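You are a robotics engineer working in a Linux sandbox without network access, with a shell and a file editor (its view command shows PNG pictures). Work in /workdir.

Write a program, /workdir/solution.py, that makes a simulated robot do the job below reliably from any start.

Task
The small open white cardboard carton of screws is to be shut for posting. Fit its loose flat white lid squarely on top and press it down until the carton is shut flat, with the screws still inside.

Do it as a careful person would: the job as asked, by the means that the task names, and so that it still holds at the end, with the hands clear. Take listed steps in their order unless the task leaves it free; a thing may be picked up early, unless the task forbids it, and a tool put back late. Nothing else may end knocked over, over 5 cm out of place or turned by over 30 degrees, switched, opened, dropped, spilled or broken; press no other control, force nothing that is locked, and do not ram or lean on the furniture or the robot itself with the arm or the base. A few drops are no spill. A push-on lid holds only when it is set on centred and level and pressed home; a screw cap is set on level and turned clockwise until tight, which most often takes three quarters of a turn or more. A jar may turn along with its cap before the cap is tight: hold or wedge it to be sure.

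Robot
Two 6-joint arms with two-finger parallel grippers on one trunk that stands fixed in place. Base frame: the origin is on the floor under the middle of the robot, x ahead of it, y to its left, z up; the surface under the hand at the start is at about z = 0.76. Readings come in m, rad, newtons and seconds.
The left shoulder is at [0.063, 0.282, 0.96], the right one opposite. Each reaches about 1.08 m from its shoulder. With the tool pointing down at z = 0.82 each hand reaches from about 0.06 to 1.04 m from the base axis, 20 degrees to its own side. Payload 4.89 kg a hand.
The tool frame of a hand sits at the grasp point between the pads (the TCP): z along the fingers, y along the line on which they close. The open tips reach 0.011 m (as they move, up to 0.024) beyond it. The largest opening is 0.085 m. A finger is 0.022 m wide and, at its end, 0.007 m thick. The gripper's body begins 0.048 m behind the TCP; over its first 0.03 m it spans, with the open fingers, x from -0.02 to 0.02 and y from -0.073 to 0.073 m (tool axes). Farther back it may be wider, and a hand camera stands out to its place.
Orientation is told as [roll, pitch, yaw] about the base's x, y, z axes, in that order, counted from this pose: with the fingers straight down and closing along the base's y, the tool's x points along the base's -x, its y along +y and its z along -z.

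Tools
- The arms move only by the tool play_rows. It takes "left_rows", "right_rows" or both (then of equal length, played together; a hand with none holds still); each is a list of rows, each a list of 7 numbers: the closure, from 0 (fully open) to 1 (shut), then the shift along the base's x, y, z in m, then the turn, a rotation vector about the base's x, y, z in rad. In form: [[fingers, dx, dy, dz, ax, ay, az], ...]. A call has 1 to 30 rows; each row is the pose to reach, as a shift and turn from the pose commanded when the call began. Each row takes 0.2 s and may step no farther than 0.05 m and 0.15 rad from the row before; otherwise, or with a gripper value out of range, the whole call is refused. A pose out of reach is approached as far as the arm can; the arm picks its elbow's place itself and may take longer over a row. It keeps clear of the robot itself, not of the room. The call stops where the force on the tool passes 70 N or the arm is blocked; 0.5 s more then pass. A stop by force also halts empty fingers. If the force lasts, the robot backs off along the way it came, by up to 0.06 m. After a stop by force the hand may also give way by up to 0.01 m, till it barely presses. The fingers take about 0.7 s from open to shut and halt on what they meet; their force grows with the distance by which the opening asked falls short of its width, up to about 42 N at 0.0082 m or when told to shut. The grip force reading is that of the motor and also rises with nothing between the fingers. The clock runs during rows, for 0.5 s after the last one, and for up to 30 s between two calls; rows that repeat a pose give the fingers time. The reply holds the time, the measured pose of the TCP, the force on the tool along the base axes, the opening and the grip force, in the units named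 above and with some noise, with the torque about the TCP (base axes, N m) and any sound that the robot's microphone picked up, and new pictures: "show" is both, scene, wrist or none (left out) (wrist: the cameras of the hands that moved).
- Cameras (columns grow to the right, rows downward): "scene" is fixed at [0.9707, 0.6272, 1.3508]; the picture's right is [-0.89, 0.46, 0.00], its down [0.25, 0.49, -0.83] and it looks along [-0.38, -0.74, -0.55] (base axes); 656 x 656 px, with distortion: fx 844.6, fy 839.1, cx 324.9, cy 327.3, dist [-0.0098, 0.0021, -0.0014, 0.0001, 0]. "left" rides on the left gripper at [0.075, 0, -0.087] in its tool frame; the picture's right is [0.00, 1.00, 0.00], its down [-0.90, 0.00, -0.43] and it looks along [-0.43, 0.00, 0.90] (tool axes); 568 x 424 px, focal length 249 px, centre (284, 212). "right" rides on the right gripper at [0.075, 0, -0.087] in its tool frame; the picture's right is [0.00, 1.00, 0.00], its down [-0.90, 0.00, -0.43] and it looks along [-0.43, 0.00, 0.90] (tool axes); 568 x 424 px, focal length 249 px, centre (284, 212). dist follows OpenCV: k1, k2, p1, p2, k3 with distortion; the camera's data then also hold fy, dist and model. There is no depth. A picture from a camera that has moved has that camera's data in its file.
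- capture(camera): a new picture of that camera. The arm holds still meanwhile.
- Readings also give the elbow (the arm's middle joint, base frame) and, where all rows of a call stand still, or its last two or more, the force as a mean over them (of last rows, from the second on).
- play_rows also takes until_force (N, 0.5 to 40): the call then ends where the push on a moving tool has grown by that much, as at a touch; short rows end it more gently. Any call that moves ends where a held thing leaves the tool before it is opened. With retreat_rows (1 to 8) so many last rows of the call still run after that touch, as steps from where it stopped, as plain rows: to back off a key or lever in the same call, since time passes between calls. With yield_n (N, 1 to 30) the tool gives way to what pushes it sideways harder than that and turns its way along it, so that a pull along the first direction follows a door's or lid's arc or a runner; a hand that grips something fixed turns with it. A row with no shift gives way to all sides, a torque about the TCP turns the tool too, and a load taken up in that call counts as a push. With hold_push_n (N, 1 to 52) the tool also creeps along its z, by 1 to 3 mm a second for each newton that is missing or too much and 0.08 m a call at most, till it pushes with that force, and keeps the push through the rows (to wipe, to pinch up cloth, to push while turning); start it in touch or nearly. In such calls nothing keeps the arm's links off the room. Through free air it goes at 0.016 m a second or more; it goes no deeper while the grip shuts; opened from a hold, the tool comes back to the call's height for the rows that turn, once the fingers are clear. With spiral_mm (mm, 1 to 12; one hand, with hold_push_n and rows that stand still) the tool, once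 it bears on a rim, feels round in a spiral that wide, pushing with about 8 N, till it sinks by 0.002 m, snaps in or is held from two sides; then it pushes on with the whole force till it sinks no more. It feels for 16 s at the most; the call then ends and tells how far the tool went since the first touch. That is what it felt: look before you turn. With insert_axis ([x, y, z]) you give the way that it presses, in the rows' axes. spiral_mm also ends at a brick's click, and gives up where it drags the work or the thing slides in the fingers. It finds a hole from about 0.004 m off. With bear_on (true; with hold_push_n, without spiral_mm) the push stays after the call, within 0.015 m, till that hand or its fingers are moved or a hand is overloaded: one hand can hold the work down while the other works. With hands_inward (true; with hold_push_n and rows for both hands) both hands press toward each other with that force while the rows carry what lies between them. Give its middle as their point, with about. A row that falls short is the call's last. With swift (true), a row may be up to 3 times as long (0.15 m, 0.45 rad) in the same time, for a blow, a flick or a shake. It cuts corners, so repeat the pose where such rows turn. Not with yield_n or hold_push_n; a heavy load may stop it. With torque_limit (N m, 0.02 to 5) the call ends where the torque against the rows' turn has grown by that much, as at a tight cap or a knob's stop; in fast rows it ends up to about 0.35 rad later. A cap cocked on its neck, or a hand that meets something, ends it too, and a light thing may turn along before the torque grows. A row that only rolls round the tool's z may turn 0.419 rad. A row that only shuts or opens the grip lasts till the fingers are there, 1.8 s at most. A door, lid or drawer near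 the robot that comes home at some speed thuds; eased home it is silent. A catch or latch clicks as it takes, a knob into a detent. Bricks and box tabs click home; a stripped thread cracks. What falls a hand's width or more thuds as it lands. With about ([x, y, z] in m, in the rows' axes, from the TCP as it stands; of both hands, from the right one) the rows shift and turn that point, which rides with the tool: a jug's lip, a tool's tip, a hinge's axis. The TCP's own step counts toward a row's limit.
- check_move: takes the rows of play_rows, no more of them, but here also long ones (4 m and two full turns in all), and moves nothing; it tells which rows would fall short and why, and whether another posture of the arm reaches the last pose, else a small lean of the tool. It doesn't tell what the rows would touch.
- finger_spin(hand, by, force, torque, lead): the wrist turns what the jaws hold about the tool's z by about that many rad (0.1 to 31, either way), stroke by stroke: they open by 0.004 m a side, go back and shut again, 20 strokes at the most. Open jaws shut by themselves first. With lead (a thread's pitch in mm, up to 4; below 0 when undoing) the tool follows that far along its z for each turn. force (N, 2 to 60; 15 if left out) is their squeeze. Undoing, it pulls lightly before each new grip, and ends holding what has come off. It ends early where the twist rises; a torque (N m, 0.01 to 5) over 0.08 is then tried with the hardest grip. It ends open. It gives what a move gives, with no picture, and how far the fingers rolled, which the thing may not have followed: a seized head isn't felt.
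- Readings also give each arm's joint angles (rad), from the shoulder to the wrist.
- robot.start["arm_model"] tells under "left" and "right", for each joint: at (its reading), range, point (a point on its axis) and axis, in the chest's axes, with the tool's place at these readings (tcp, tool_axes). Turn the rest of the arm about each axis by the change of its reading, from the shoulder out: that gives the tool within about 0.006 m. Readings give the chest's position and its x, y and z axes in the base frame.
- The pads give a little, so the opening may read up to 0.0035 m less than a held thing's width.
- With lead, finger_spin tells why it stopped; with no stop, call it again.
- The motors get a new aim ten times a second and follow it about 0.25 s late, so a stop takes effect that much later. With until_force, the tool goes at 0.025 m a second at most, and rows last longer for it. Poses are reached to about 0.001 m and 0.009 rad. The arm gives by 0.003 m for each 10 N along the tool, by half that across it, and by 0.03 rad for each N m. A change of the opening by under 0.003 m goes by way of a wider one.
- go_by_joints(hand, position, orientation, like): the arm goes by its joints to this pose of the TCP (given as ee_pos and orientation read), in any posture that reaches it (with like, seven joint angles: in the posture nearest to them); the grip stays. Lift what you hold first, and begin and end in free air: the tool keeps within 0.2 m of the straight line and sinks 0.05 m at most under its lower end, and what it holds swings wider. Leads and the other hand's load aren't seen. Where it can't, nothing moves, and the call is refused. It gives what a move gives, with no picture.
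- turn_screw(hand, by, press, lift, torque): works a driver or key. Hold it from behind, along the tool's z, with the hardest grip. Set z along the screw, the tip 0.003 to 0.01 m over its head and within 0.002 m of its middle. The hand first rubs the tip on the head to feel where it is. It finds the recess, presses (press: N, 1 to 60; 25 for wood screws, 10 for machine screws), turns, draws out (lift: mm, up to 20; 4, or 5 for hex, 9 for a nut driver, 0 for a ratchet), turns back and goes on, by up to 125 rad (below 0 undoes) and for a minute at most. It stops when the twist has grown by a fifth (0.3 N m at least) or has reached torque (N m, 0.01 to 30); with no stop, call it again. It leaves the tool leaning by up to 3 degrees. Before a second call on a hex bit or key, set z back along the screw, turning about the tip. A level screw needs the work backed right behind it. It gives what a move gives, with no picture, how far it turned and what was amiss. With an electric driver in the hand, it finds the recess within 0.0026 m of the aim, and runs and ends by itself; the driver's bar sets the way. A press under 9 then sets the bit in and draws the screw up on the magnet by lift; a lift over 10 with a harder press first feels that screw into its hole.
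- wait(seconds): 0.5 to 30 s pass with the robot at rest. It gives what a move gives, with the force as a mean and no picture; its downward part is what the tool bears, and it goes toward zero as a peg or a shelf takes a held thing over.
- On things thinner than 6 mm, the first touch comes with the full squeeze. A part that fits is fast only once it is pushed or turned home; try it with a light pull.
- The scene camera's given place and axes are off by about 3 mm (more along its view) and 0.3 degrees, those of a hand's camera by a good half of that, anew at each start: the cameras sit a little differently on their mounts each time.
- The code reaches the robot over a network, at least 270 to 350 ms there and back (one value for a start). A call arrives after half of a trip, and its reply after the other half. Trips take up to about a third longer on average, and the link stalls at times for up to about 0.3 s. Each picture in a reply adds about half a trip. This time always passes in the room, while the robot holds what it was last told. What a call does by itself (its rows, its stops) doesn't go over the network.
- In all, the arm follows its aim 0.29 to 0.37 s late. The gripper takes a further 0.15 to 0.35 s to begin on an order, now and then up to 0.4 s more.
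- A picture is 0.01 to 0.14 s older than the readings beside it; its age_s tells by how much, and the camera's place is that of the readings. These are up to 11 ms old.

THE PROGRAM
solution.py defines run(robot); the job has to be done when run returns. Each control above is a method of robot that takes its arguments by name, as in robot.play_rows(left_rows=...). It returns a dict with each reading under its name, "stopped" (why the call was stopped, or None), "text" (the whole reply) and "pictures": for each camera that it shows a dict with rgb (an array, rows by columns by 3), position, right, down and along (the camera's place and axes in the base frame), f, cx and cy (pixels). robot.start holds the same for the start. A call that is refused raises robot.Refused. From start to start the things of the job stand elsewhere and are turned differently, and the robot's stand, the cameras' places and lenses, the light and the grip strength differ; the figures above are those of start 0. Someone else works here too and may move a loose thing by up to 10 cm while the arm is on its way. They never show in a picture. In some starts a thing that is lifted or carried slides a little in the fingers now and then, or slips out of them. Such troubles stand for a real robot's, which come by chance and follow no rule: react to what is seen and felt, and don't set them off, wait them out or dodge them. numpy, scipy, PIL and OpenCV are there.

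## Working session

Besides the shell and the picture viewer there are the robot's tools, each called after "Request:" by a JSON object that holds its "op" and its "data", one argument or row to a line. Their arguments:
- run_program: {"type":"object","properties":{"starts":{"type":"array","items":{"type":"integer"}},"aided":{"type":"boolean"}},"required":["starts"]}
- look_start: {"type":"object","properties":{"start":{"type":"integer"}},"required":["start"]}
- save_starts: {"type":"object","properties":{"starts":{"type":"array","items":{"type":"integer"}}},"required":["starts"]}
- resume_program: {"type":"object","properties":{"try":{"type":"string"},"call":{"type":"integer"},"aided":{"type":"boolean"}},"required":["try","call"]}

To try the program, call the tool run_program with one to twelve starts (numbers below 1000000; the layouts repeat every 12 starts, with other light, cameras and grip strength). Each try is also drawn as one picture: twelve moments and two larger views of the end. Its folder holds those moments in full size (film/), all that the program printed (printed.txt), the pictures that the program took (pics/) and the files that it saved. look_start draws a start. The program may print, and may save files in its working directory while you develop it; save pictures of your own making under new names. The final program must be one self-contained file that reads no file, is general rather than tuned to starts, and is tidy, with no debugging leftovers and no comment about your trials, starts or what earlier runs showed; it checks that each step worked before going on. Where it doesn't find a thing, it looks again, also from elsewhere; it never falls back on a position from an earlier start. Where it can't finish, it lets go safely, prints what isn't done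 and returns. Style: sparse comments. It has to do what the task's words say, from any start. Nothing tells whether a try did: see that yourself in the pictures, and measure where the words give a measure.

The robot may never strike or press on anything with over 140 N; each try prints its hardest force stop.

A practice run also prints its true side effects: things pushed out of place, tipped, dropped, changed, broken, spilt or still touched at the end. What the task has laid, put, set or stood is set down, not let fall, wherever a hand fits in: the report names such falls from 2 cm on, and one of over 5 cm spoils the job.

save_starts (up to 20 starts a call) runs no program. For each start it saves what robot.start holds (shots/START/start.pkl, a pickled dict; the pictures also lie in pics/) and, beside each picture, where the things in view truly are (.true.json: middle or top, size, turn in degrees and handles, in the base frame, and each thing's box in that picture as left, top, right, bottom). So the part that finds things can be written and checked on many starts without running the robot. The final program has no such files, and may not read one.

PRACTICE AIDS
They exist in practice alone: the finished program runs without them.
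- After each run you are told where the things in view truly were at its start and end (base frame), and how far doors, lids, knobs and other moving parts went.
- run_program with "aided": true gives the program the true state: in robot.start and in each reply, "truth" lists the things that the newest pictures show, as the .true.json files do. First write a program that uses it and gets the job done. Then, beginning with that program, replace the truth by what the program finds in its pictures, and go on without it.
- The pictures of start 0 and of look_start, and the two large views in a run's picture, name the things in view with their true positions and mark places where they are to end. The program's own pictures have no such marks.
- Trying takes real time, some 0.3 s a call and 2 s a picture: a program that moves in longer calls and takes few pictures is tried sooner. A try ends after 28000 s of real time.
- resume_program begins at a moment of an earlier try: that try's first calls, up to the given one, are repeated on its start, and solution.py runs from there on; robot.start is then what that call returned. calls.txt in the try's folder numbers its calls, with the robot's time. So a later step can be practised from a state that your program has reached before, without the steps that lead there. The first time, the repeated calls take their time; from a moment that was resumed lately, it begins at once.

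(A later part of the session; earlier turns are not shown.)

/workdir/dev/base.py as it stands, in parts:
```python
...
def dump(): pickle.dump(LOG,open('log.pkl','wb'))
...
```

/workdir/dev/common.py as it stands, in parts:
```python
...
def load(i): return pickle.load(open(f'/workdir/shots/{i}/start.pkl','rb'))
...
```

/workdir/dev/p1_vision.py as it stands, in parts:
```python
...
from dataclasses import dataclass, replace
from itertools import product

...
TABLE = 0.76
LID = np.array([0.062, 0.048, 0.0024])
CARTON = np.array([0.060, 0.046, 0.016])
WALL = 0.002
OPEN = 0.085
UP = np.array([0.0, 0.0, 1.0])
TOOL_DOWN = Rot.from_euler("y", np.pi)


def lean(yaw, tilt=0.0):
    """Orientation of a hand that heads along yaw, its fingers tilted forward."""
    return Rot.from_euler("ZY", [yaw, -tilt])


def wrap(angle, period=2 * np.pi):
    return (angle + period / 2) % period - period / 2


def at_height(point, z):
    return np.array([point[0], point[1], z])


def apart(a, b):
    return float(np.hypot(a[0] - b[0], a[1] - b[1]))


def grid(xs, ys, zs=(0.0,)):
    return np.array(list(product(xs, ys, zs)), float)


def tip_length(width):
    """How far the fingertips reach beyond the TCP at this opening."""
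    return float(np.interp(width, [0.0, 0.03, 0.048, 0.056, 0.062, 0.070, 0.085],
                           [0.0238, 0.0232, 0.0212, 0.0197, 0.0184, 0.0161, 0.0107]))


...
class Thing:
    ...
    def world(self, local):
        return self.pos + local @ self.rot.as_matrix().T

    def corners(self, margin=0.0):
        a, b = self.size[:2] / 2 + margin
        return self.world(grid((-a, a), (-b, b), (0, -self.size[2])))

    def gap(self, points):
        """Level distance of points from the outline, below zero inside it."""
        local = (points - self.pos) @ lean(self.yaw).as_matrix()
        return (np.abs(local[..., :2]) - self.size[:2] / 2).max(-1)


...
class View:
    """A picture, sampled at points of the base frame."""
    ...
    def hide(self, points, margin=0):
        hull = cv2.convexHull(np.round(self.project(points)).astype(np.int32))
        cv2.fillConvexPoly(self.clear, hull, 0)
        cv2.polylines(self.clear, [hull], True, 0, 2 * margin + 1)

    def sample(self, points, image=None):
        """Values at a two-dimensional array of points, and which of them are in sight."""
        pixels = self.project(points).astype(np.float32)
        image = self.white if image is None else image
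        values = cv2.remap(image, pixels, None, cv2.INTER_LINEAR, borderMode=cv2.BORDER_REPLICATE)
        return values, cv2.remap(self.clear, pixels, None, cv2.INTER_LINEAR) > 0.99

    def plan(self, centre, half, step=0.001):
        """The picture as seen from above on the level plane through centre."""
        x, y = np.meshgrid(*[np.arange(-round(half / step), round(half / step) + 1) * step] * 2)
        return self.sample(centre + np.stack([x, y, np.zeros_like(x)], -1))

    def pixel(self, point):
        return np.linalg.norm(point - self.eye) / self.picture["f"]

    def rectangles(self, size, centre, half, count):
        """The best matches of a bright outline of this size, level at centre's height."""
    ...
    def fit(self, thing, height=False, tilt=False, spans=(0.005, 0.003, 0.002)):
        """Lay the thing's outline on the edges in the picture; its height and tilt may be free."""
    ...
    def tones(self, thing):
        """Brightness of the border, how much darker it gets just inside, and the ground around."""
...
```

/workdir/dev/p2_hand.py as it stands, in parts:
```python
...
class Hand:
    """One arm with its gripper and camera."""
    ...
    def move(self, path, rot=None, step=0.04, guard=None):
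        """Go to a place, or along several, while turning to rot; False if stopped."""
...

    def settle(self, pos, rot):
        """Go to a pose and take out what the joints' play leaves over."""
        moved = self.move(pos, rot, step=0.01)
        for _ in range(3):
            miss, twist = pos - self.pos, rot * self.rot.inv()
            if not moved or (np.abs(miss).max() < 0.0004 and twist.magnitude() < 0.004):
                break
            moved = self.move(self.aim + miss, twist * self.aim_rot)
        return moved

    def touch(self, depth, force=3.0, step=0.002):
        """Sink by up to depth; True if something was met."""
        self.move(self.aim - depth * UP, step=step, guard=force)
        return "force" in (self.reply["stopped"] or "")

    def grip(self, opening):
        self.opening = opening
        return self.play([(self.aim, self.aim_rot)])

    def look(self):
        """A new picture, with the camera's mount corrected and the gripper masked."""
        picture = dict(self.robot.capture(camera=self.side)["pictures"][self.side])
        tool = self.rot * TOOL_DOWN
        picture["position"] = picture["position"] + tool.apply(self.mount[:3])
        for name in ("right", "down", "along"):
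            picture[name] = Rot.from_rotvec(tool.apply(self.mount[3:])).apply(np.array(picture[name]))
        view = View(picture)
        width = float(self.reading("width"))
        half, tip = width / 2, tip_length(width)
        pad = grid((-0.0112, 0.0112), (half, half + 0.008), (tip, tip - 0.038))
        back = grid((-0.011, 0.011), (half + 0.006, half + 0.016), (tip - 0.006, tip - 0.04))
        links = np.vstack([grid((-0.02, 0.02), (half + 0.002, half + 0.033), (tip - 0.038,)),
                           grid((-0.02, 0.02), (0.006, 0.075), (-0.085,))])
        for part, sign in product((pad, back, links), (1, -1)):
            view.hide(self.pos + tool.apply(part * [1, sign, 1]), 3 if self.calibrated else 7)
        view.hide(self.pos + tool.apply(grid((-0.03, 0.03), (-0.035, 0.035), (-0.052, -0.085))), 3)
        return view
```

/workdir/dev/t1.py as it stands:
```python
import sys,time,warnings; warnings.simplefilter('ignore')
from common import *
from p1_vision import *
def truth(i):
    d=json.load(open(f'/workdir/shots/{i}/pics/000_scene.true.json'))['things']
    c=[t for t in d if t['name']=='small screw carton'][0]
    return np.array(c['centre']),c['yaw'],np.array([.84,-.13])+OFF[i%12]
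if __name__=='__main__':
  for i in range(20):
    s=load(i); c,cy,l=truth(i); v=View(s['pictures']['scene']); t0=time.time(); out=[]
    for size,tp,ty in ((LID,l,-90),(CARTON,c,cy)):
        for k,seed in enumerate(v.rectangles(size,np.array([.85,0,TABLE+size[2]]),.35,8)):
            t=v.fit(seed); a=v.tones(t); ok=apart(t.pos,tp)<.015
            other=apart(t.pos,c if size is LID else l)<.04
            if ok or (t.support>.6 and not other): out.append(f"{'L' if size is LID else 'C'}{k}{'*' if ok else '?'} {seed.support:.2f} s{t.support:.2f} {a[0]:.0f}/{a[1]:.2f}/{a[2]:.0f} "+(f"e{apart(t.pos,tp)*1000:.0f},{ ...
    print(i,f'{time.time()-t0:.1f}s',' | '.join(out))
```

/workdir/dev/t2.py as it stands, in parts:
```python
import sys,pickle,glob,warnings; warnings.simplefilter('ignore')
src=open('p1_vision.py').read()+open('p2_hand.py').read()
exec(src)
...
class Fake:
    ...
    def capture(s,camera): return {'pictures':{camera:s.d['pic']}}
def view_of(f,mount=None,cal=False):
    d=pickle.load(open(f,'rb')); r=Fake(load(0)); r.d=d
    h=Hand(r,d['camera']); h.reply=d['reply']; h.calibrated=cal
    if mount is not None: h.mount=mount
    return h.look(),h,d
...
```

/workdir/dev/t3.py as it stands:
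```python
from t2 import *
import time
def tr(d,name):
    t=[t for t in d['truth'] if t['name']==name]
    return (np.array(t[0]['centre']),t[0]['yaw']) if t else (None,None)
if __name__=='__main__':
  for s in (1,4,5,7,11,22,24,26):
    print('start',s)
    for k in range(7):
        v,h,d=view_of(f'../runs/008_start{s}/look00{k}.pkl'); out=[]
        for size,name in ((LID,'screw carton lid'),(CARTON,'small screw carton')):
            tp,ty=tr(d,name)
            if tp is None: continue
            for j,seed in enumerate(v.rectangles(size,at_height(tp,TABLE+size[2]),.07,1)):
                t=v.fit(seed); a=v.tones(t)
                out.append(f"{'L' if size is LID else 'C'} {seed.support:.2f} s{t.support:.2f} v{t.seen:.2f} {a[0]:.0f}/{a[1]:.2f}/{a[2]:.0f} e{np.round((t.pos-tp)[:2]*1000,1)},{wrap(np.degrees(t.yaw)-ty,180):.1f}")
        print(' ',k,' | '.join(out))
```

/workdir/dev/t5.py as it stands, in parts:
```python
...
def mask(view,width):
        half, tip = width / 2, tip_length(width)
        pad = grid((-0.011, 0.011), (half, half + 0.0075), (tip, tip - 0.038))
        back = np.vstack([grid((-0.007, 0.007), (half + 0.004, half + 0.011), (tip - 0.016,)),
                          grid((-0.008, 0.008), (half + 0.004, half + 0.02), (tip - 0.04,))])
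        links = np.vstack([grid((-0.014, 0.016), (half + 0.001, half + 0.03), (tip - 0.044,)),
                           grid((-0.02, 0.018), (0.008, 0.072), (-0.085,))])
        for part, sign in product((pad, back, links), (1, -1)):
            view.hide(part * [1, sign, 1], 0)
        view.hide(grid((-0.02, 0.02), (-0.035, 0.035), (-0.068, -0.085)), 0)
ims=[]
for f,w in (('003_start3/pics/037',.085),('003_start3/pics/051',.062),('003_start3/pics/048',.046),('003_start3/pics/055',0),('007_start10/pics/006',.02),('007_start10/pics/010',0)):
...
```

View /tmp/a.png

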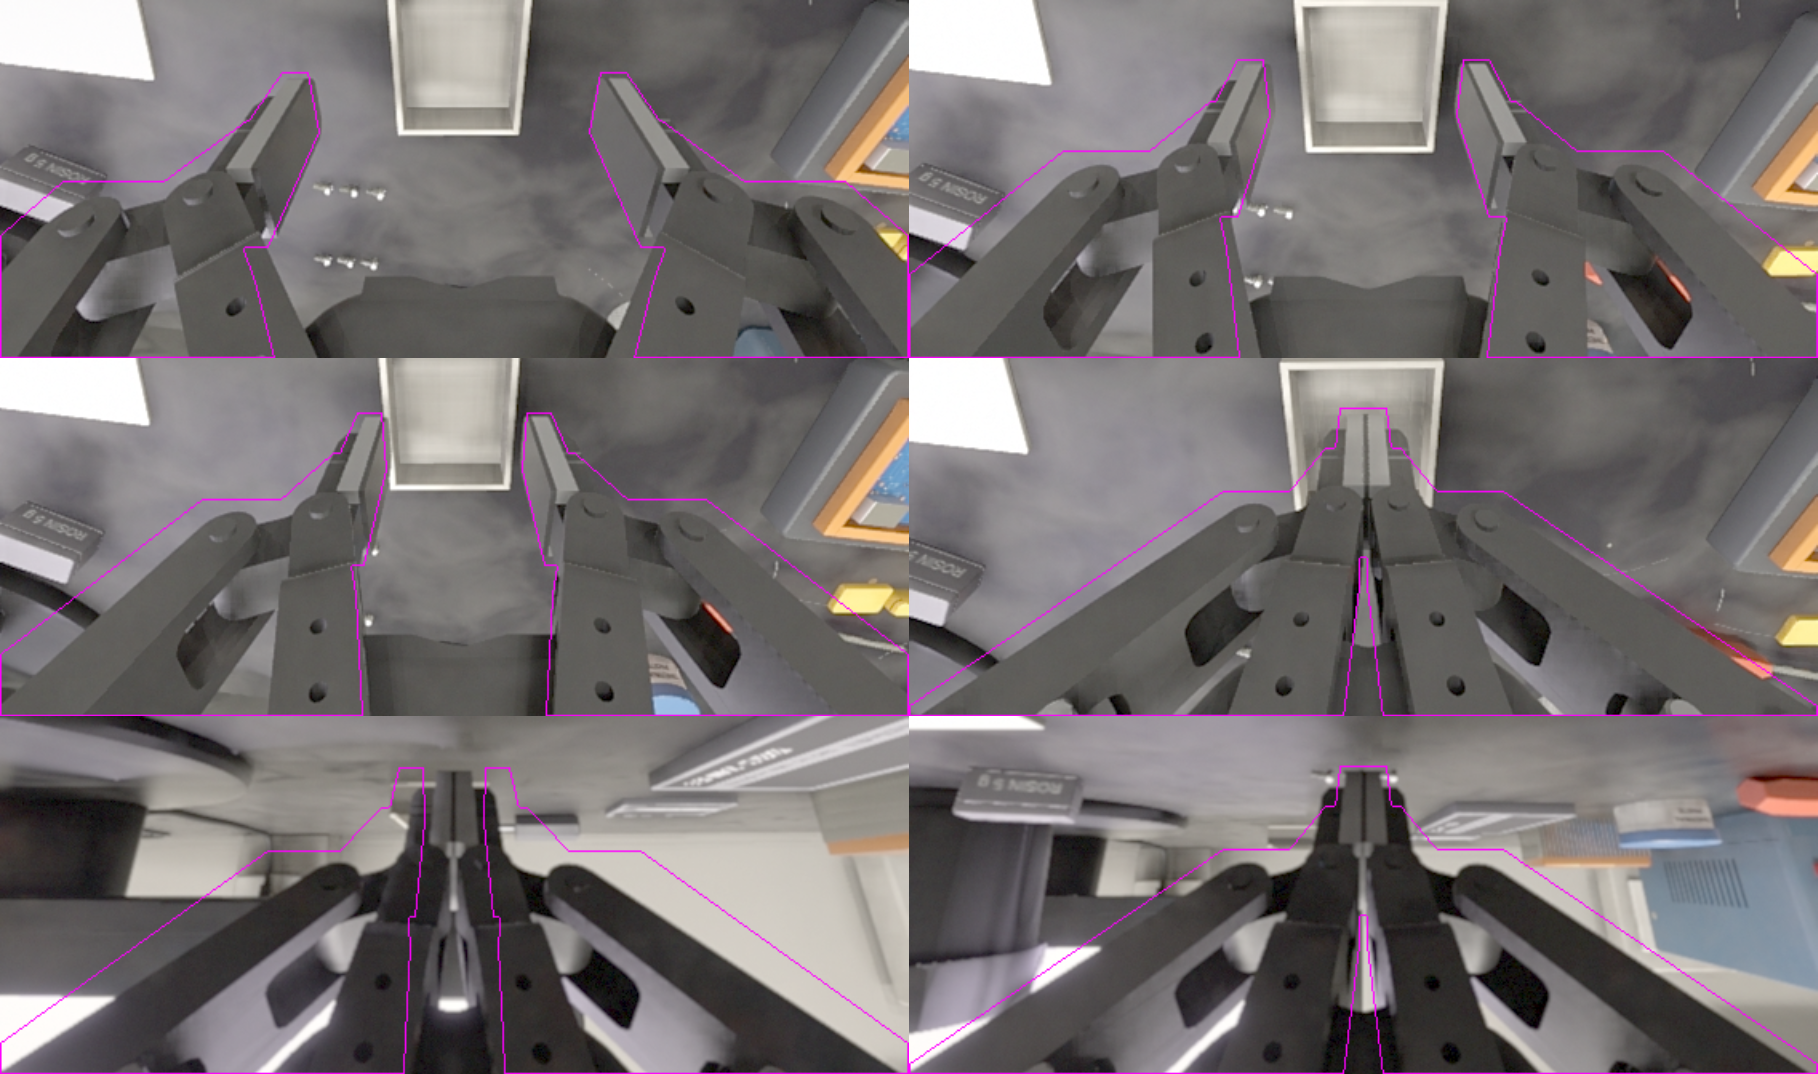

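```bash
cd /workdir/dev; python3 - <<'E'
s=open('p2_hand.py').read()
a=s.index('        pad = grid((-0.0112'); b=s.index('        return view',a)
s=s[:a]+'''        pad = grid((-0.011, 0.011), (half, half + 0.0075), (tip, tip - 0.038))
        back = np.vstack([grid((-0.007, 0.007), (half + 0.004, half + 0.011), (tip - 0.008,)),
                          grid((-0.008, 0.008), (half + 0.004, half + 0.02), (tip - 0.04,))])
        links = np.vstack([grid((-0.014, 0.016), (half, half + 0.03), (tip - 0.044,)),
                           grid((-0.02, 0.018), (0.002, 0.072), (-0.085,))])
        body = grid((-0.03, 0.02), (0, 0.035), (-0.052, -0.085))
        for part, sign in product((pad, back, links, body), (1, -1)):
            view.hide(self.pos + tool.apply(part * [1, sign, 1]), 3 if self.calibrated else 7)
'''+s[b:]
open('p2_hand.py','w').write(s)
E
cat > t6.py <<'E'
from t3 import *
def rough(v):
    image=np.log(cv2.GaussianBlur(v.rgb,(0,0),1.0)+12)
    return cv2.morphologyEx(image,cv2.MORPH_GRADIENT,np.ones((3,3))).max(2)
ims=[]
for s in (1,4,5,22):
  for k in (0,2,5):
    v,h,d=view_of(f'../runs/008_start{s}/look00{k}.pkl')
    x,y=np.meshgrid(np.arange(-150,151)*.002,np.arange(-150,151)*.002); P=np.stack([x+.85,y,0*x+TABLE],-1)
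    r,sight=v.sample(P,rough(v)); im=255*(v.sample(P,v.rgb)[0]/255)**.6
    im[r>.15]=(255,255,0); im[r>.22]=(255,0,0); im[~sight]=(0,0,80)
    ims.append(cv2.resize(im,None,fx=1.5,fy=1.5))
cv2.imwrite('/tmp/a.png',np.hstack([np.vstack(ims[i:i+3]) for i in range(0,12,3)])[...,::-1])
E
python3 t6.py
```

```text
[ WARN:0@0.680] global loadsave.cpp:1063 imwrite_ Unsupported depth image for selected encoder is fallbacked to CV_8U.
```

View /tmp/a.png

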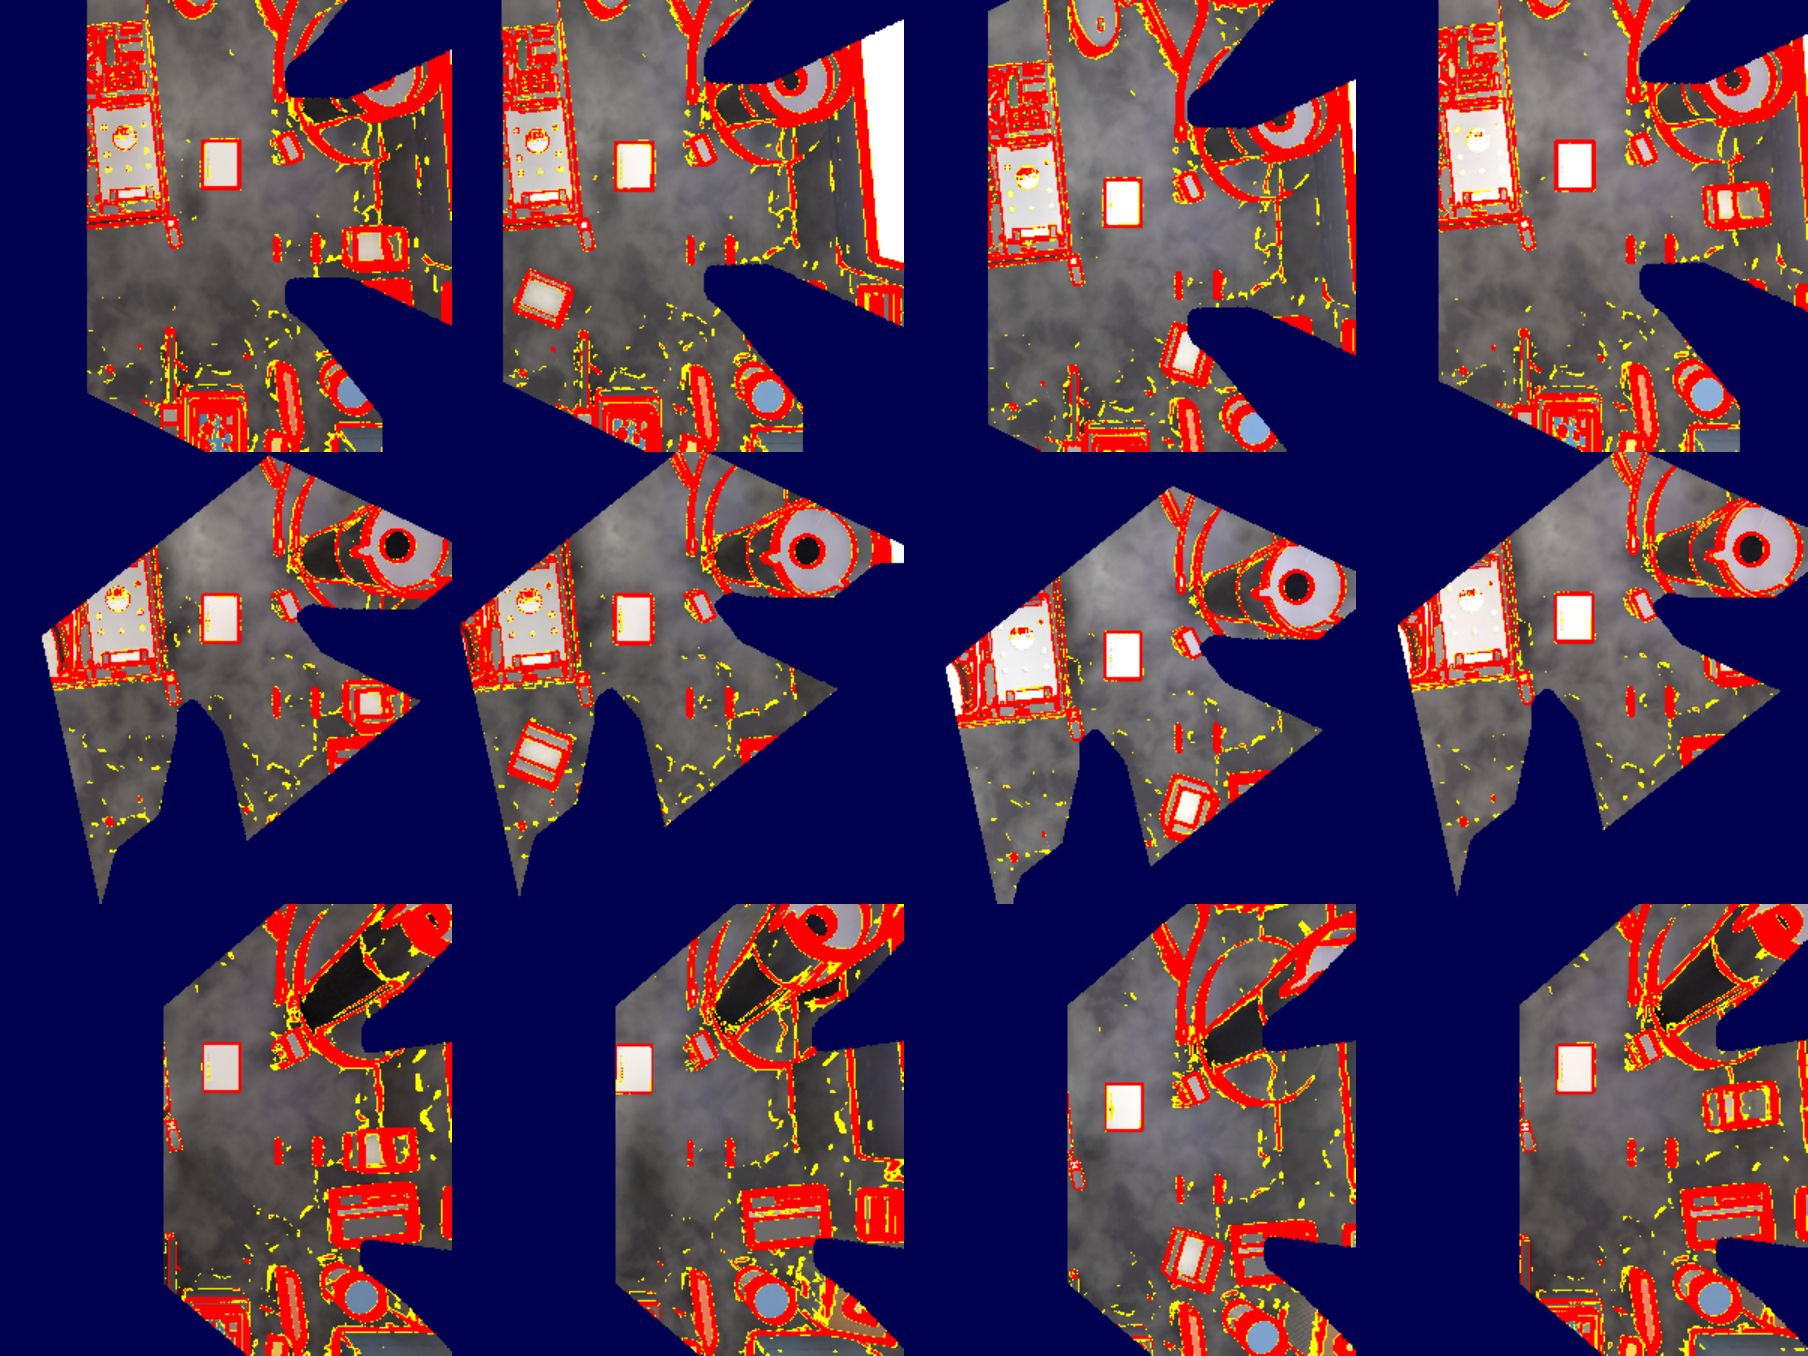

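```bash
cd /workdir/dev; python3 - <<'E'
s=open('p1_vision.py').read()
s=s.replace("from itertools import product","from itertools import chain, product")
s=s.replace('''OPEN = 0.085
''','''OPEN = 0.085
FREE_X = 0.87  # nearer than this and above FREE_Z the hands move unguarded
FREE_Z = 0.88
''')
s=s.replace('''    def plan(self, centre, half, step=0.001):''','''    def plan(self, centre, half, step=0.001, image=None):''')
s=s.replace('''        return self.sample(centre + np.stack([x, y, np.zeros_like(x)], -1))''','''        return self.sample(centre + np.stack([x, y, np.zeros_like(x)], -1), image)''')
s=s.replace('''def apart(a, b):
    return float(np.hypot(a[0] - b[0], a[1] - b[1]))''','''def apart(a, b):
    return np.linalg.norm((a - b)[..., :2], axis=-1)''')
s+='''
    def shows(self, thing):
        """Whether a fitted outline is that of the lid (evenly white) or of the carton (a light rim)."""
        if thing.seen < 0.5 or thing.support < 0.7:
            return False
        border, inside, ground = self.tones(thing)
        if thing.size is LID:
            return border > 130 and inside > 0.88
        return border > max(80, 1.8 * ground) and inside < 0.86

    def search(self, size, centre, half):
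        """Things of this size round centre, the likeliest first."""
        def likely(things):
            return sorted(filter(self.shows, things), key=lambda t: -t.support * t.seen)

        level = at_height(centre, TABLE + size[2])
        found = likely(self.fit(seed) for seed in self.rectangles(size, level, half, 5))
        if size is LID and self.pixel(level) < 0.0012 and not (found and found[0].support > 0.92):
            seeds = chain(*(self.rectangles(size, level + rise * UP, half, 3) for rise in (0, 0.008, 0.016)))
            found = likely(found + [self.fit(seed, True, True, (0.008, 0.005, 0.003, 0.002)) for seed in seeds])
        return found


class Bench:
    """What the hand cameras last saw of the bench top: 0 where it is bare, 1 where something lies."""
    CENTRE, HALF, STEP = np.array([0.8, 0.0, TABLE]), 0.5, 0.002

    def __init__(self):
        self.ticks = np.arange(-round(self.HALF / self.STEP), round(self.HALF / self.STEP) + 1) * self.STEP
        self.cells = self.CENTRE + np.stack(np.meshgrid(self.ticks, self.ticks, 0.0), -1)[:, :, 0]
        self.taken = np.full(self.cells.shape[:2], 0.3, np.float32)

    def add(self, view):
        shade = np.log(cv2.GaussianBlur(view.rgb, (0, 0), 1.0) + 12)
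        edges = cv2.morphologyEx(shade, cv2.MORPH_GRADIENT, np.ones((3, 3))).max(2) > 0.25
        marks, sight = view.sample(self.cells, np.float32(edges | (view.white > 140)))
        marks = cv2.morphologyEx(cv2.medianBlur(marks, 3), cv2.MORPH_CLOSE, np.ones((9, 9)))
        sight &= apart(self.cells, view.eye) < 1.8 * (view.eye[2] - TABLE)
        self.taken[sight] = marks[sight]

    def clutter(self, points, radius, ignore=()):
        """The share of the bench that is taken within radius of each point."""
        taken = self.taken.copy()
        for thing in ignore:
            taken[thing.gap(self.cells) < 0.004 + thing.size[2]] = 0
        disc = cv2.getStructuringElement(cv2.MORPH_ELLIPSE, (2 * round(radius / self.STEP) + 1,) * 2)
        index = np.round((points - self.cells[0, 0]) / self.STEP).astype(int).clip(0, len(taken) - 1)
        return cv2.filter2D(taken, -1, disc / disc.sum())[index[..., 1], index[..., 0]]
'''
s=s.replace('''    def plan(self, centre, half, step=0.001, image=None):''','''    def plan(self, centre, half, step=0.001):''').replace("np.zeros_like(x)], -1), image)","np.zeros_like(x)], -1))")
open('p1_vision.py','w').write(s)

s=open('p2_hand.py').read()
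s=s.replace('''    def settle(self''','''    def go(self, pos, rot=None):
        """Move, feeling the way wherever something may stand in it."""
        free = pos[0] <= FREE_X + 0.001 and pos[2] >= FREE_Z - 0.001
        return self.move(pos, rot, step=0.04 if free else 0.01, guard=None if free else 5.0)

    def withdraw(self):
        """Come straight up, then back into free air."""
        if self.aim[2] < FREE_Z - 0.001 or self.aim[0] > FREE_X + 0.001:
            above = self.aim + 0.016 * UP
            back = at_height(above + 0.1 * self.aim_rot.apply(UP), max(FREE_Z, above[2]))
            end = np.array([min(back[0], FREE_X), back[1], back[2]])
            if not self.move([above, back, end], step=0.016):
                self.move(end, step=0.016)

    def park(self):
        self.withdraw()
        place = np.array([0.5, 0.42 * self.sign, 1.05])
        if np.linalg.norm(place - self.aim) > 0.01:
            self.move([at_height(self.aim, max(self.aim[2], 0.95)), place], lean(0))

    def settle(self''')
s+='''
    def calibrate(self, sightings):
        """Work out how the camera sits on its mount from several looks at one thing at rest."""
        ends = grid((-0.03, 0.03), (0,))
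        first = sightings[0][2].world(ends)
        rows, misses = [np.diag([400] * 3 + [300] * 3 + [0] * 3)], [np.zeros(9)]
        for rot, eye, thing in sightings:
            axes = (rot * TOOL_DOWN).as_matrix()
            for end in thing.world(ends):
                ray = end - eye
                level = (np.eye(3) - np.outer(ray / ray[2], UP))[:2] / 0.0003
                rows.append(level @ np.column_stack([-axes, np.cross(ray, axes.T).T, np.eye(3)[:, :2],
                                                     np.cross(UP, end - thing.pos)]))
                misses.append(level @ (end - first[apart(first, end).argmin()]))
        rows, misses = np.vstack(rows), np.concatenate(misses)
        change = np.linalg.lstsq(rows, misses, rcond=None)[0]
        if np.abs(rows @ change - misses)[9:].max() < 4:
            self.mount += change[:6]
            self.calibrated = True
'''
open('p2_hand.py','w').write(s)
E
cat > p3_job.py <<'E'


def fingertip(rot, width=0.0):
    """From the TCP to the lowest edge of fingers that are upright or tilted forward."""
    return rot.apply([-0.011, 0, -tip_length(width)])


def overhang(pos, rot):
    """How far the hand's body reaches toward the tall things at the back of the bench."""
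    body = np.vstack([grid((-0.02, 0.02), (-0.05, 0.05), (0.05,)), grid((0.05, -0.09), (-0.03, 0.03), (0.08,)),
                      grid((-0.045, 0.045), (-0.045, 0.045), (0.16,))])
    return max(0.0, (pos + rot.apply(body))[:, 0].max() - FREE_X - 0.06)


# ---------------------------------------------------------------- the job

class Unfinished(Exception):
    pass


class Job:
    def __init__(self, robot):
        self.robot = robot
        self.hands = [Hand(robot, "right"), Hand(robot, "left")]
        self.worker = self.hands[0]
        self.bench = Bench()
        self.lid = self.carton = None
        self.joined = False

    def use(self, hand):
        for other in self.hands:
            if other is not hand:
                other.park()
        hand.withdraw()
        return hand

    def survey(self, hand):
        view = hand.look()
        self.bench.add(view)
        return view

    def inspect(self, point):
        """Look at a place from above, or from a stand-off if it lies far out."""
        near = point[1] * self.worker.sign > -0.22
        hand = self.use(next(h for h in self.hands if (h is self.worker) == near))
        for share in np.linspace(0, 1.6, 17):
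            pos, rot = np.array([point[0] - 0.14 * share, point[1], FREE_Z]), lean(0, 0.44 * share)
            if pos[0] <= FREE_X and hand.slack(pos, rot) > 0.015:
                break
        hand.opening = OPEN
        hand.go(np.minimum(pos, [FREE_X, 1, 1]), rot)
        return self.survey(hand)

    def leads(self, size):
        """Further places to try: what the scene camera suggests, then the whole bench."""
        for hand in self.hands:
            hand.park()
        scene = View(self.robot.capture(camera="scene")["pictures"]["scene"])
        yield from (thing.pos for thing in scene.search(size, Bench.CENTRE, 0.38)[:3])
        yield from grid((0.98, 0.78, 0.6), (0.0, -0.15, -0.3, 0.15, 0.3))

    def find(self, size, guesses):
        for guess in chain(guesses, self.leads(size)):
            for _ in range(3):
                found = self.inspect(guess).search(size, guess, 0.15)
                if not found:
                    break
                thing = found[0]
                if thing.seen > 0.9 and thing.support > 0.75 and apart(thing.pos, guess) < 0.03:
                    return thing
                guess = thing.pos
        raise Unfinished(f"the {'lid' if size is LID else 'open carton'} was not found")

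    def calibrate(self):
        hand, sightings = self.worker, []
        base = np.array([min(self.lid.pos[0], FREE_X - 0.02), self.lid.pos[1], FREE_Z])
        for shift, yaw in (([-0.06, -0.02, 0], -1.5), ([0, 0, 0.09], 0), ([0, 0.08, 0], 0.9)):
            hand.go(base + shift, lean(yaw))
            view = self.survey(hand)
            lid = view.fit(self.lid, spans=(0.008, 0.004, 0.002))
            if view.shows(lid):
                sightings.append((hand.rot, view.eye, lid))
        if len(sightings) > 1:
            hand.calibrate(sightings)

    def free_spots(self, thing, other):
        """Places where the worker can handle a thing upright, and what each costs."""
        spots = grid(np.arange(0.55, FREE_X - 0.015, 0.01), np.arange(-0.35, 0.35, 0.01), (TABLE + thing.size[2],))
        spots = spots[(self.worker.slack(spots + 0.1 * UP) > 0.03) & (other.gap(spots) > 0.075)]
        return spots, 6 * self.bench.clutter(spots, 0.05, [thing]) + apart(spots, thing.pos)

    def detour(self, hand, start, goal):
        """A way point that leads a low load round what lies on the bench."""
        middle = (start + goal) / 2
        vias = middle + grid(*[np.arange(-5, 6) * 0.02] * 2)
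        slack = min(0.02, hand.slack(middle, hand.aim_rot))
        vias = vias[(vias[:, 0] <= max(FREE_X, middle[0])) & (hand.slack(vias, hand.aim_rot) >= slack - 1e-6)]
        cost = 0
        for end in (start, goal):
            clutter = self.bench.clutter(np.linspace(end, vias, 15), 0.042, [self.lid, self.carton])
            cost = cost + apart(vias, end) * (1 + 25 * clutter.mean(0))
        return vias[np.argmin(cost)]

    def upright_reach(self, thing):
        return thing.pos[0] < FREE_X + 0.02 and self.worker.slack(thing.pos + 0.05 * UP) > 0.022

    def wall_grasps(self):
        """Ways to pinch a wall of the carton, as (cost, hand, TCP place, heading, tilt)."""
        carton, depth = self.carton, 0.0095
        for hand, quarter, side, tilt in product(self.hands, range(4), (1, -1), np.radians([0, 20, 33, 45, 48])):
            heading = wrap(carton.yaw + quarter * np.pi / 2)
            length, width = CARTON[quarter % 2], CARTON[1 - quarter % 2]
            rot = lean(heading, tilt)
            corner = [WALL + 0.005 + depth * np.tan(tilt) - length / 2, side * (width - WALL) / 2, -depth]
            pos = carton.pos + lean(heading).apply(corner) - fingertip(rot)
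            slack = min(hand.slack(pos, rot), hand.slack(pos + 0.02 * UP, rot))
            if abs(heading) > 1.7 or slack < 0.002:
                continue
            camera = pos + rot.apply([-0.09, 0, 0.09])
            cost = (10 * overhang(pos, rot) + 5 * max(0.0, 0.03 - slack) + 0.1 * tilt + 0.1 * abs(heading)
                    + 0.05 * (hand is not self.worker))
            if camera[2] < TABLE + 0.045:
                cost += 0.5 * self.bench.clutter(camera, 0.035, [self.lid])
            yield cost, hand, pos, heading, tilt

    def fetch(self):
        """Bring the carton, held by a wall, to where the lid can be set on from above."""
        grasps = list(self.wall_grasps())
        if not grasps:
            raise Unfinished("the carton is out of reach")
        _, hand, pos, heading, tilt = min(grasps, key=lambda grasp: grasp[0])
        rot = lean(heading, tilt)
        offset = lean(-heading).apply(pos - self.carton.pos)
        spots, costs = self.free_spots(self.carton, self.lid)
        camera = spots + offset + lean(0, tilt).apply([-0.09, 0, 0.09])
        costs += 0.8 * apart(spots, self.lid.pos)
        costs += 2 * self.bench.clutter(camera, 0.04, [self.lid]) * (camera[:, 2] < TABLE + 0.045)
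        spot = spots[np.argmin(costs)]

        self.use(hand).opening = 0.02
        entry = at_height(pos + 0.13 * rot.apply(UP), FREE_Z)
        if not (hand.go(np.minimum(entry, [FREE_X, 1, 1]), rot) and hand.go(entry) and hand.go(pos + 0.017 * UP)):
            return [self.carton.pos]
        hand.look()
        if hand.touch(0.017):
            return [self.carton.pos]
        hand.grip(0.0)
        goal = spot + offset + 0.018 * UP
        hand.move(pos + 0.012 * UP, step=0.004)
        hand.look()
        hand.move([at_height(self.detour(hand, self.carton.pos + offset, goal), goal[2]), goal], lean(0, tilt), step=0.015)
        hand.look()
        hand.touch(hand.aim[2] - (spot + offset)[2] + 0.001, force=2.0)
        hand.grip(0.016)
        return [hand.pos - lean(hand.rot.as_euler("ZYX")[0]).apply(offset), self.carton.pos]

    def drag(self):
        """Slide the lid with a fingertip to where it can be picked up."""
        lid = self.lid
        spots, costs = self.free_spots(lid, self.carton)
        costs += 6 * self.bench.clutter(np.linspace(lid.pos, spots, 12), 0.036, [lid]).mean(0)
        way = at_height(spots[np.argmin(costs + (apart(spots, lid.pos) < 0.02))] - lid.pos, 0)
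        points = lid.world(grid((-0.018, 0, 0.018), (-0.011, 0, 0.011)))
        point = points[np.argmin(apart(points, lid.pos + 0.012 * way / np.linalg.norm(way)) + 5 * points[:, 2])]
        options = []
        for hand, tilt in product(self.hands, np.radians([10, 20, 33, 45])):
            rot = lean(0, tilt)
            pos = point - fingertip(rot)
            if min(hand.slack(pos, rot), hand.slack(pos + way, rot)) > 0.008:
                options.append((10 * overhang(pos, rot) + 0.1 * tilt + 0.2 * (hand is not self.worker), hand, pos, rot))
        if not options:
            raise Unfinished("the lid is out of reach")
        _, hand, pos, rot = min(options, key=lambda option: option[0])
        self.use(hand).opening = 0.0
        entry = at_height(pos + 0.13 * rot.apply(UP), FREE_Z)
        if (hand.go(np.minimum(entry, [FREE_X, 1, 1]), rot) and hand.go(entry) and hand.go(pos + 0.02 * UP)
                and hand.touch(0.026 + lid.rise)):
            hand.move(hand.aim - 0.001 * UP)
            hand.move(hand.aim + way, step=0.005, guard=15.0)
        return [lid.pos + at_height(hand.pos - pos, 0), lid.pos]

    def held(self, view, expected):
        """The lid in the worker's fingers, or None if it isn't there."""
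        lid = view.fit(expected, height=True, tilt=True, spans=(0.009, 0.005, 0.003, 0.002))
        return lid if lid.support > 0.6 and abs(lid.pos[2] - expected.pos[2]) < 0.008 else None

    def pick(self):
        """Take the lid by its long edges; the lid as it hangs in the fingers, or None."""
        hand, lid = self.use(self.worker), self.lid
        heading = min((h for h in wrap(lid.yaw + np.array([0, np.pi])) if abs(h) < 1.8),
                      key=lambda h: abs(h - wrap(self.carton.yaw, np.pi)))
        hand.opening = 0.056
        tip = tip_length(hand.opening)
        above = np.array([min(lid.pos[0], FREE_X), lid.pos[1], FREE_Z])
        if not (hand.go(above, lean(heading)) and hand.go(lid.pos + (tip + 0.02) * UP)):
            return None
        lid = hand.look().fit(lid)
        if lid.support < 0.7:
            return None
        hand.settle(at_height(lid.pos, hand.aim[2]), lean(heading + wrap(lid.yaw - heading, np.pi)))
        hand.touch(0.026)
        if hand.pos[2] - tip > lid.pos[2] + (0.003 if lid.rise > 0.001 else -0.001):
            return None
        # A harder squeeze would spring the thin card out of the fingers.
        hand.grip(LID[1] - 0.001)
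        start = hand.pos
        hand.move(hand.aim + max(0.008, 0.024 - lid.rise) * UP, step=0.004)
        return self.held(hand.look(), replace(lid, pos=lid.pos + hand.pos - start))

    def carry(self, lid, pos, yaw, via=False):
        """Bring the held lid to a pose; the lid as then seen, or None, and the picture."""
        hand = self.worker
        start, start_rot = hand.pos, hand.rot
        heading = start_rot.as_euler("ZYX")[0]
        turn = min((t for t in wrap(yaw - lid.yaw, np.pi) + np.array([0, np.pi, -np.pi]) if abs(heading + t) < 1.95), key=abs)
        goal, rot = pos - lean(turn).apply(lid.pos - start), lean(heading + turn)
        if not via or hand.move([self.detour(hand, start, goal), goal], rot, step=0.015):
            hand.settle(goal, rot)
        moved = hand.rot * start_rot.inv()
        view = hand.look()
        return self.held(view, replace(lid, pos=hand.pos + moved.apply(lid.pos - start), rot=moved * lid.rot)), view

    def place(self, lid):
        hand, carton = self.worker, self.carton
        lid, view = self.carry(lid, at_height(carton.pos, lid.pos[2]), carton.yaw, via=True)
        if lid:
            lid, view = self.carry(lid, lid.pos + hand.rot.apply([0.016, 0, 0]), carton.yaw)
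        if not lid:
            return
        view.hide(lid.corners(), 4)
        carton = view.fit(carton)
        self.carton = carton
        lid, view = self.carry(lid, at_height(carton.pos, lid.pos[2] - 0.003), carton.yaw)
        lid, view = self.carry(lid, at_height(carton.pos, lid.pos[2] + 0.7983 - hand.pos[2]), carton.yaw)
        hand.grip(0.056)

    def press(self):
        hand = self.use(self.worker)
        hand.opening = 0.0
        flat = TABLE + CARTON[2] + LID[2] + tip_length(0)
        hand.go(at_height(self.lid.pos, FREE_Z), lean(wrap(self.lid.yaw, np.pi)))
        hand.go(at_height(self.lid.pos, flat + 0.008))
        hand.touch(0.012)
        hand.touch(0.012, force=15.0, step=0.001)
        hand.move(at_height(hand.aim, flat + 0.006))
        hand.touch(0.012)

    def shut(self):
        scene = View(self.robot.start["pictures"]["scene"])
        lid_places, carton_places = ([t.pos for t in scene.search(size, Bench.CENTRE, 0.38)[:2]] for size in (LID, CARTON))
        self.lid = self.find(LID, lid_places)
        self.calibrate()
        self.lid = self.find(LID, [self.lid.pos])
        for _ in range(3):
            self.carton = self.find(CARTON, carton_places)
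            if self.upright_reach(self.carton):
                break
            carton_places = self.fetch()
        for _ in range(3):
            self.lid = self.find(LID, [self.lid.pos])
            lid = self.pick()
            if lid:
                break
        self.place(lid)
        self.lid = self.find(LID, [self.carton.pos])
        self.press()
        self.lid = self.find(LID, [self.carton.pos])


def run(robot):
    job = Job(robot)
    try:
        job.shut()
    except (Unfinished, robot.Refused) as reason:
        print(f"The carton is not shut: {reason}")
    for hand in job.hands:
        hand.park()
E
cat > dbg.py <<'E'


import pickle as _pk, traceback as _tb, time as _time
_LOOKS=[]; _OUT=[]; _S={}
def _f(x):
    if isinstance(x,Thing): return f"<{'L' if x.size is LID else 'C'} {x.pos[0]:.4f},{x.pos[1]:.4f} r{x.rise*1000:.1f} y{np.degrees(x.yaw):.1f} t{np.degrees(x.tilt):.1f} s{x.support:.2f} v{x.seen:.2f}>"
    if isinstance(x,View): return 'view'
    if isinstance(x,Hand): return x.side
    if isinstance(x,Rot): return 'R'+str(np.round(x.as_euler('ZYX',degrees=True),1))
    if x is LID: return 'LID'
    if x is CARTON: return 'CARTON'
    if isinstance(x,(list,tuple)): return '('+' '.join(_f(y) for y in x)+')'
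    return str(np.round(x,4)) if isinstance(x,(np.ndarray,float)) else str(x)
def note(*a):
    _OUT.append(' '.join(_f(x) for x in a)); open('out.txt','w').write('\n'.join(_OUT)+'\n')
def _truth(tr):
    return ' '.join(f"{'L' if 'lid' in t['name'] else 'C'}{t['centre']}y{t.get('yaw')}"+(f"t{t['tilt']}" if t.get('tilt') else '') for t in (tr or []) if 'carton' in t['name'])
class _Spy:
    def __init__(s,r): s._r=r; s.start=r.start; s.Refused=r.Refused; s.last=r.start; s.n=0; s.truth=r.start.get('truth')
    def __getattr__(s,name):
        f=getattr(s._r,name)
        def call(**kw):
            r=f(**kw); s.n+=1
            if r.get('truth'): s.truth=r['truth']
            if name=='capture':
                d=dict(call=s.n,camera=kw['camera'],pic=r['pictures'][kw['camera']],truth=r.get('truth'),reply={k:v for k,v in s.last.items() if k not in('pictures','truth','text')},mount=_S.get('mount'))
                _pk.dump(d,open('look%03d.pkl'%s.n,'wb')); note('     ',s.n,'look',kw['camera'],_truth(r.get('truth')))
            else:
                s.last=r; side='left' if 'left_rows' in kw else 'right'
                note('        ',s.n,f"t{r['t']:.0f}",side[0],np.array(r[side+'_ee_pos']),np.round(np.degrees(r[side+'_orientation']),1),'w',r[side+'_width'],'g',r[side+'_grasp_force'],'F',r[side+'_force'],('STOP '+r['stopped'][:70]) if r['stopped'] else '',('HEARD '+str(r['heard'])) if r.get('heard') else '')
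            return r
        return call
def _trace(cls,name,enter=True):
    f=getattr(cls,name,None)
    if f is None: return
    def g(self,*a,**k):
        if enter: note('>',name,*a)
        r=f(self,*a,**k); note('<' if enter else '   =',name,r)
        if name=='calibrate' and cls is Hand: _S['mount']=self.mount.copy(); note('   mount',self.mount*1000,self.calibrated)
        return r
    setattr(cls,name,g)
for _n in 'find fetch drag pick place press lay_down hook'.split(): _trace(Job,_n)
for _n in 'held detour rim'.split(): _trace(Job,_n,False)
_trace(View,'search',False); _trace(Hand,'calibrate',False)
_run=run
def run(robot):
    _S['spy']=_Spy(robot)
    try: _run(_S['spy'])
    except Exception: note(_tb.format_exc()); raise
E
cat > build.sh <<'E'
cd /workdir/dev; cat p1_vision.py p2_hand.py p3_job.py "$@" > ../solution.py; python3 -c "import ast;ast.parse(open('/workdir/solution.py').read())"
E
sh build.sh dbg.py
cat > t7.py <<'E'
from t3 import *
for s in (1,4,5,7,11,22,24,26):
    for k in range(7):
        v,h,d=view_of(f'../runs/008_start{s}/look00{k}.pkl'); out=[]; t0=time.time()
        for size,name in ((LID,'screw carton lid'),(CARTON,'small screw carton')):
            tp,ty=tr(d,name)
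            for t in v.search(size,h.pos+[.05,0,0],.25):
                ok=tp is not None and apart(t.pos,tp)<.02
                if not ok: out.append(f"{'L' if size is LID else 'C'}? {t.pos.round(3)} t{np.degrees(t.tilt):.0f} s{t.support:.2f} v{t.seen:.2f} {np.round(v.tones(t),2)}")
        if out: print(s,k,f'{time.time()-t0:.1f}',*out)
import t1
for i in range(20):
    c,cy,l=t1.truth(i); v=View(load(i)['pictures']['scene'])
    print(i,[[round(float(apart(t.pos,np.r_[p[:2],0])),3) for t in v.search(size,Bench.CENTRE,.38)] for size,p in((LID,l),(CARTON,c))])
E
python3 t7.py
```

```text
1 1 0.4 C? [1.005 0.12  0.776] t0 s1.00 v0.64 [123.6    0.53  23.99]
1 5 0.4 C? [1.043 0.116 0.776] t0 s0.71 v0.88 [84.33  0.7  24.32]
1 6 0.4 C? [1.007 0.118 0.776] t0 s0.82 v0.77 [114.63   0.47  24.68]
4 1 0.4 C? [0.956 0.122 0.776] t0 s1.00 v0.59 [165.99   0.47  34.22]
4 5 0.4 C? [1.091 0.106 0.776] t0 s0.98 v1.00 [94.99  0.69 30.66] C? [0.958 0.122 0.776] t0 s0.73 v1.00 [138.46   0.43  30.49] C? [0.995 0.118 0.776] t0 s0.75 v0.92 [116.51   0.58  30.27]
5 1 0.4 C? [1.    0.169 0.776] t0 s0.98 v0.67 [187.83   0.52  46.44]
5 5 0.3 C? [1.003 0.166 0.776] t0 s0.97 v0.61 [143.09   0.48  37.41]
5 6 0.3 C? [0.833 0.344 0.776] t0 s0.75 v1.00 [85.21  0.29 46.36]
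7 1 0.3 C? [0.953 0.12  0.776] t0 s1.00 v0.62 [160.98   0.49  36.96]
7 5 0.3 C? [1.087 0.104 0.776] t0 s0.97 v1.00 [85.73  0.74 31.04] C? [0.956 0.12  0.776] t0 s0.75 v1.00 [133.18   0.43  31.3 ]
7 6 0.3 C? [0.957 0.119 0.776] t0 s0.80 v0.70 [171.78   0.44  44.07]
11 1 0.3 C? [0.782 0.248 0.776] t0 s0.72 v1.00 [98.13  0.55 53.6 ] C? [0.954 0.119 0.776] t0 s1.00 v0.61 [163.84   0.53  36.07]
11 5 0.3 C? [1.09  0.103 0.776] t0 s0.98 v1.00 [102.01   0.76  38.66] C? [0.958 0.118 0.776] t0 s0.75 v1.00 [155.86   0.47  38.93]
11 6 0.8 C? [0.958 0.117 0.776] t0 s0.88 v0.78 [177.22   0.45  46.81]
22 1 0.3 C? [1.004 0.122 0.776] t0 s1.00 v0.59 [171.59   0.58  39.04] C? [ 0.713 -0.196  0.776] t0 s0.91 v0.50 [138.27   0.72  39.86]
22 5 0.4 C? [1.004 0.121 0.776] t0 s0.71 v0.86 [129.09   0.59  32.19]
22 6 0.9 C? [1.006 0.116 0.776] t0 s0.73 v1.00 [141.66   0.46  34.16]
24 1 0.4 C? [1.003 0.07  0.776] t0 s1.00 v0.62 [173.59   0.54  38.51]
24 5 0.4 C? [1.039 0.068 0.776] t0 s0.75 v1.00 [121.08   0.66  33.53] C? [1.003 0.071 0.776] t0 s0.75 v1.00 [143.48   0.56  34.75]
24 6 0.3 C? [1.001 0.074 0.776] t0 s0.75 v1.00 [153.72   0.58  36.71]
26 1 0.3 C? [0.951 0.122 0.776] t0 s1.00 v0.73 [164.68   0.5   39.87]
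26 5 0.4 C? [0.956 0.121 0.776] t0 s0.75 v1.00 [138.99   0.42  31.06] C? [0.991 0.118 0.776] t0 s0.78 v0.94 [118.89   0.59  29.84]
0 [[0.009], [0.007]]
1 [[0.007], []]
2 [[0.002], [0.003]]
3 [[0.006], [0.007]]
4 [[0.008], [0.008]]
5 [[0.002], [0.002, 0.093, 0.017]]
6 [[0.002, 0.347], [0.002]]
7 [[0.004], [0.003]]
8 [[0.005], [0.004]]
9 [[0.004], [0.004]]
10 [[0.008], [0.159]]
11 [[0.005], [0.006, 0.109]]
12 [[0.006], [0.007]]
13 [[0.002], [0.096, 0.1, 0.001]]
14 [[0.008, 0.325], [0.01]]
15 [[0.001], [0.001]]
16 [[0.005, 0.372], [0.004]]
17 [[0.005, 0.334], [0.006]]
18 [[0.003], [0.002]]
19 [[0.006], [0.006, 0.098]]
```

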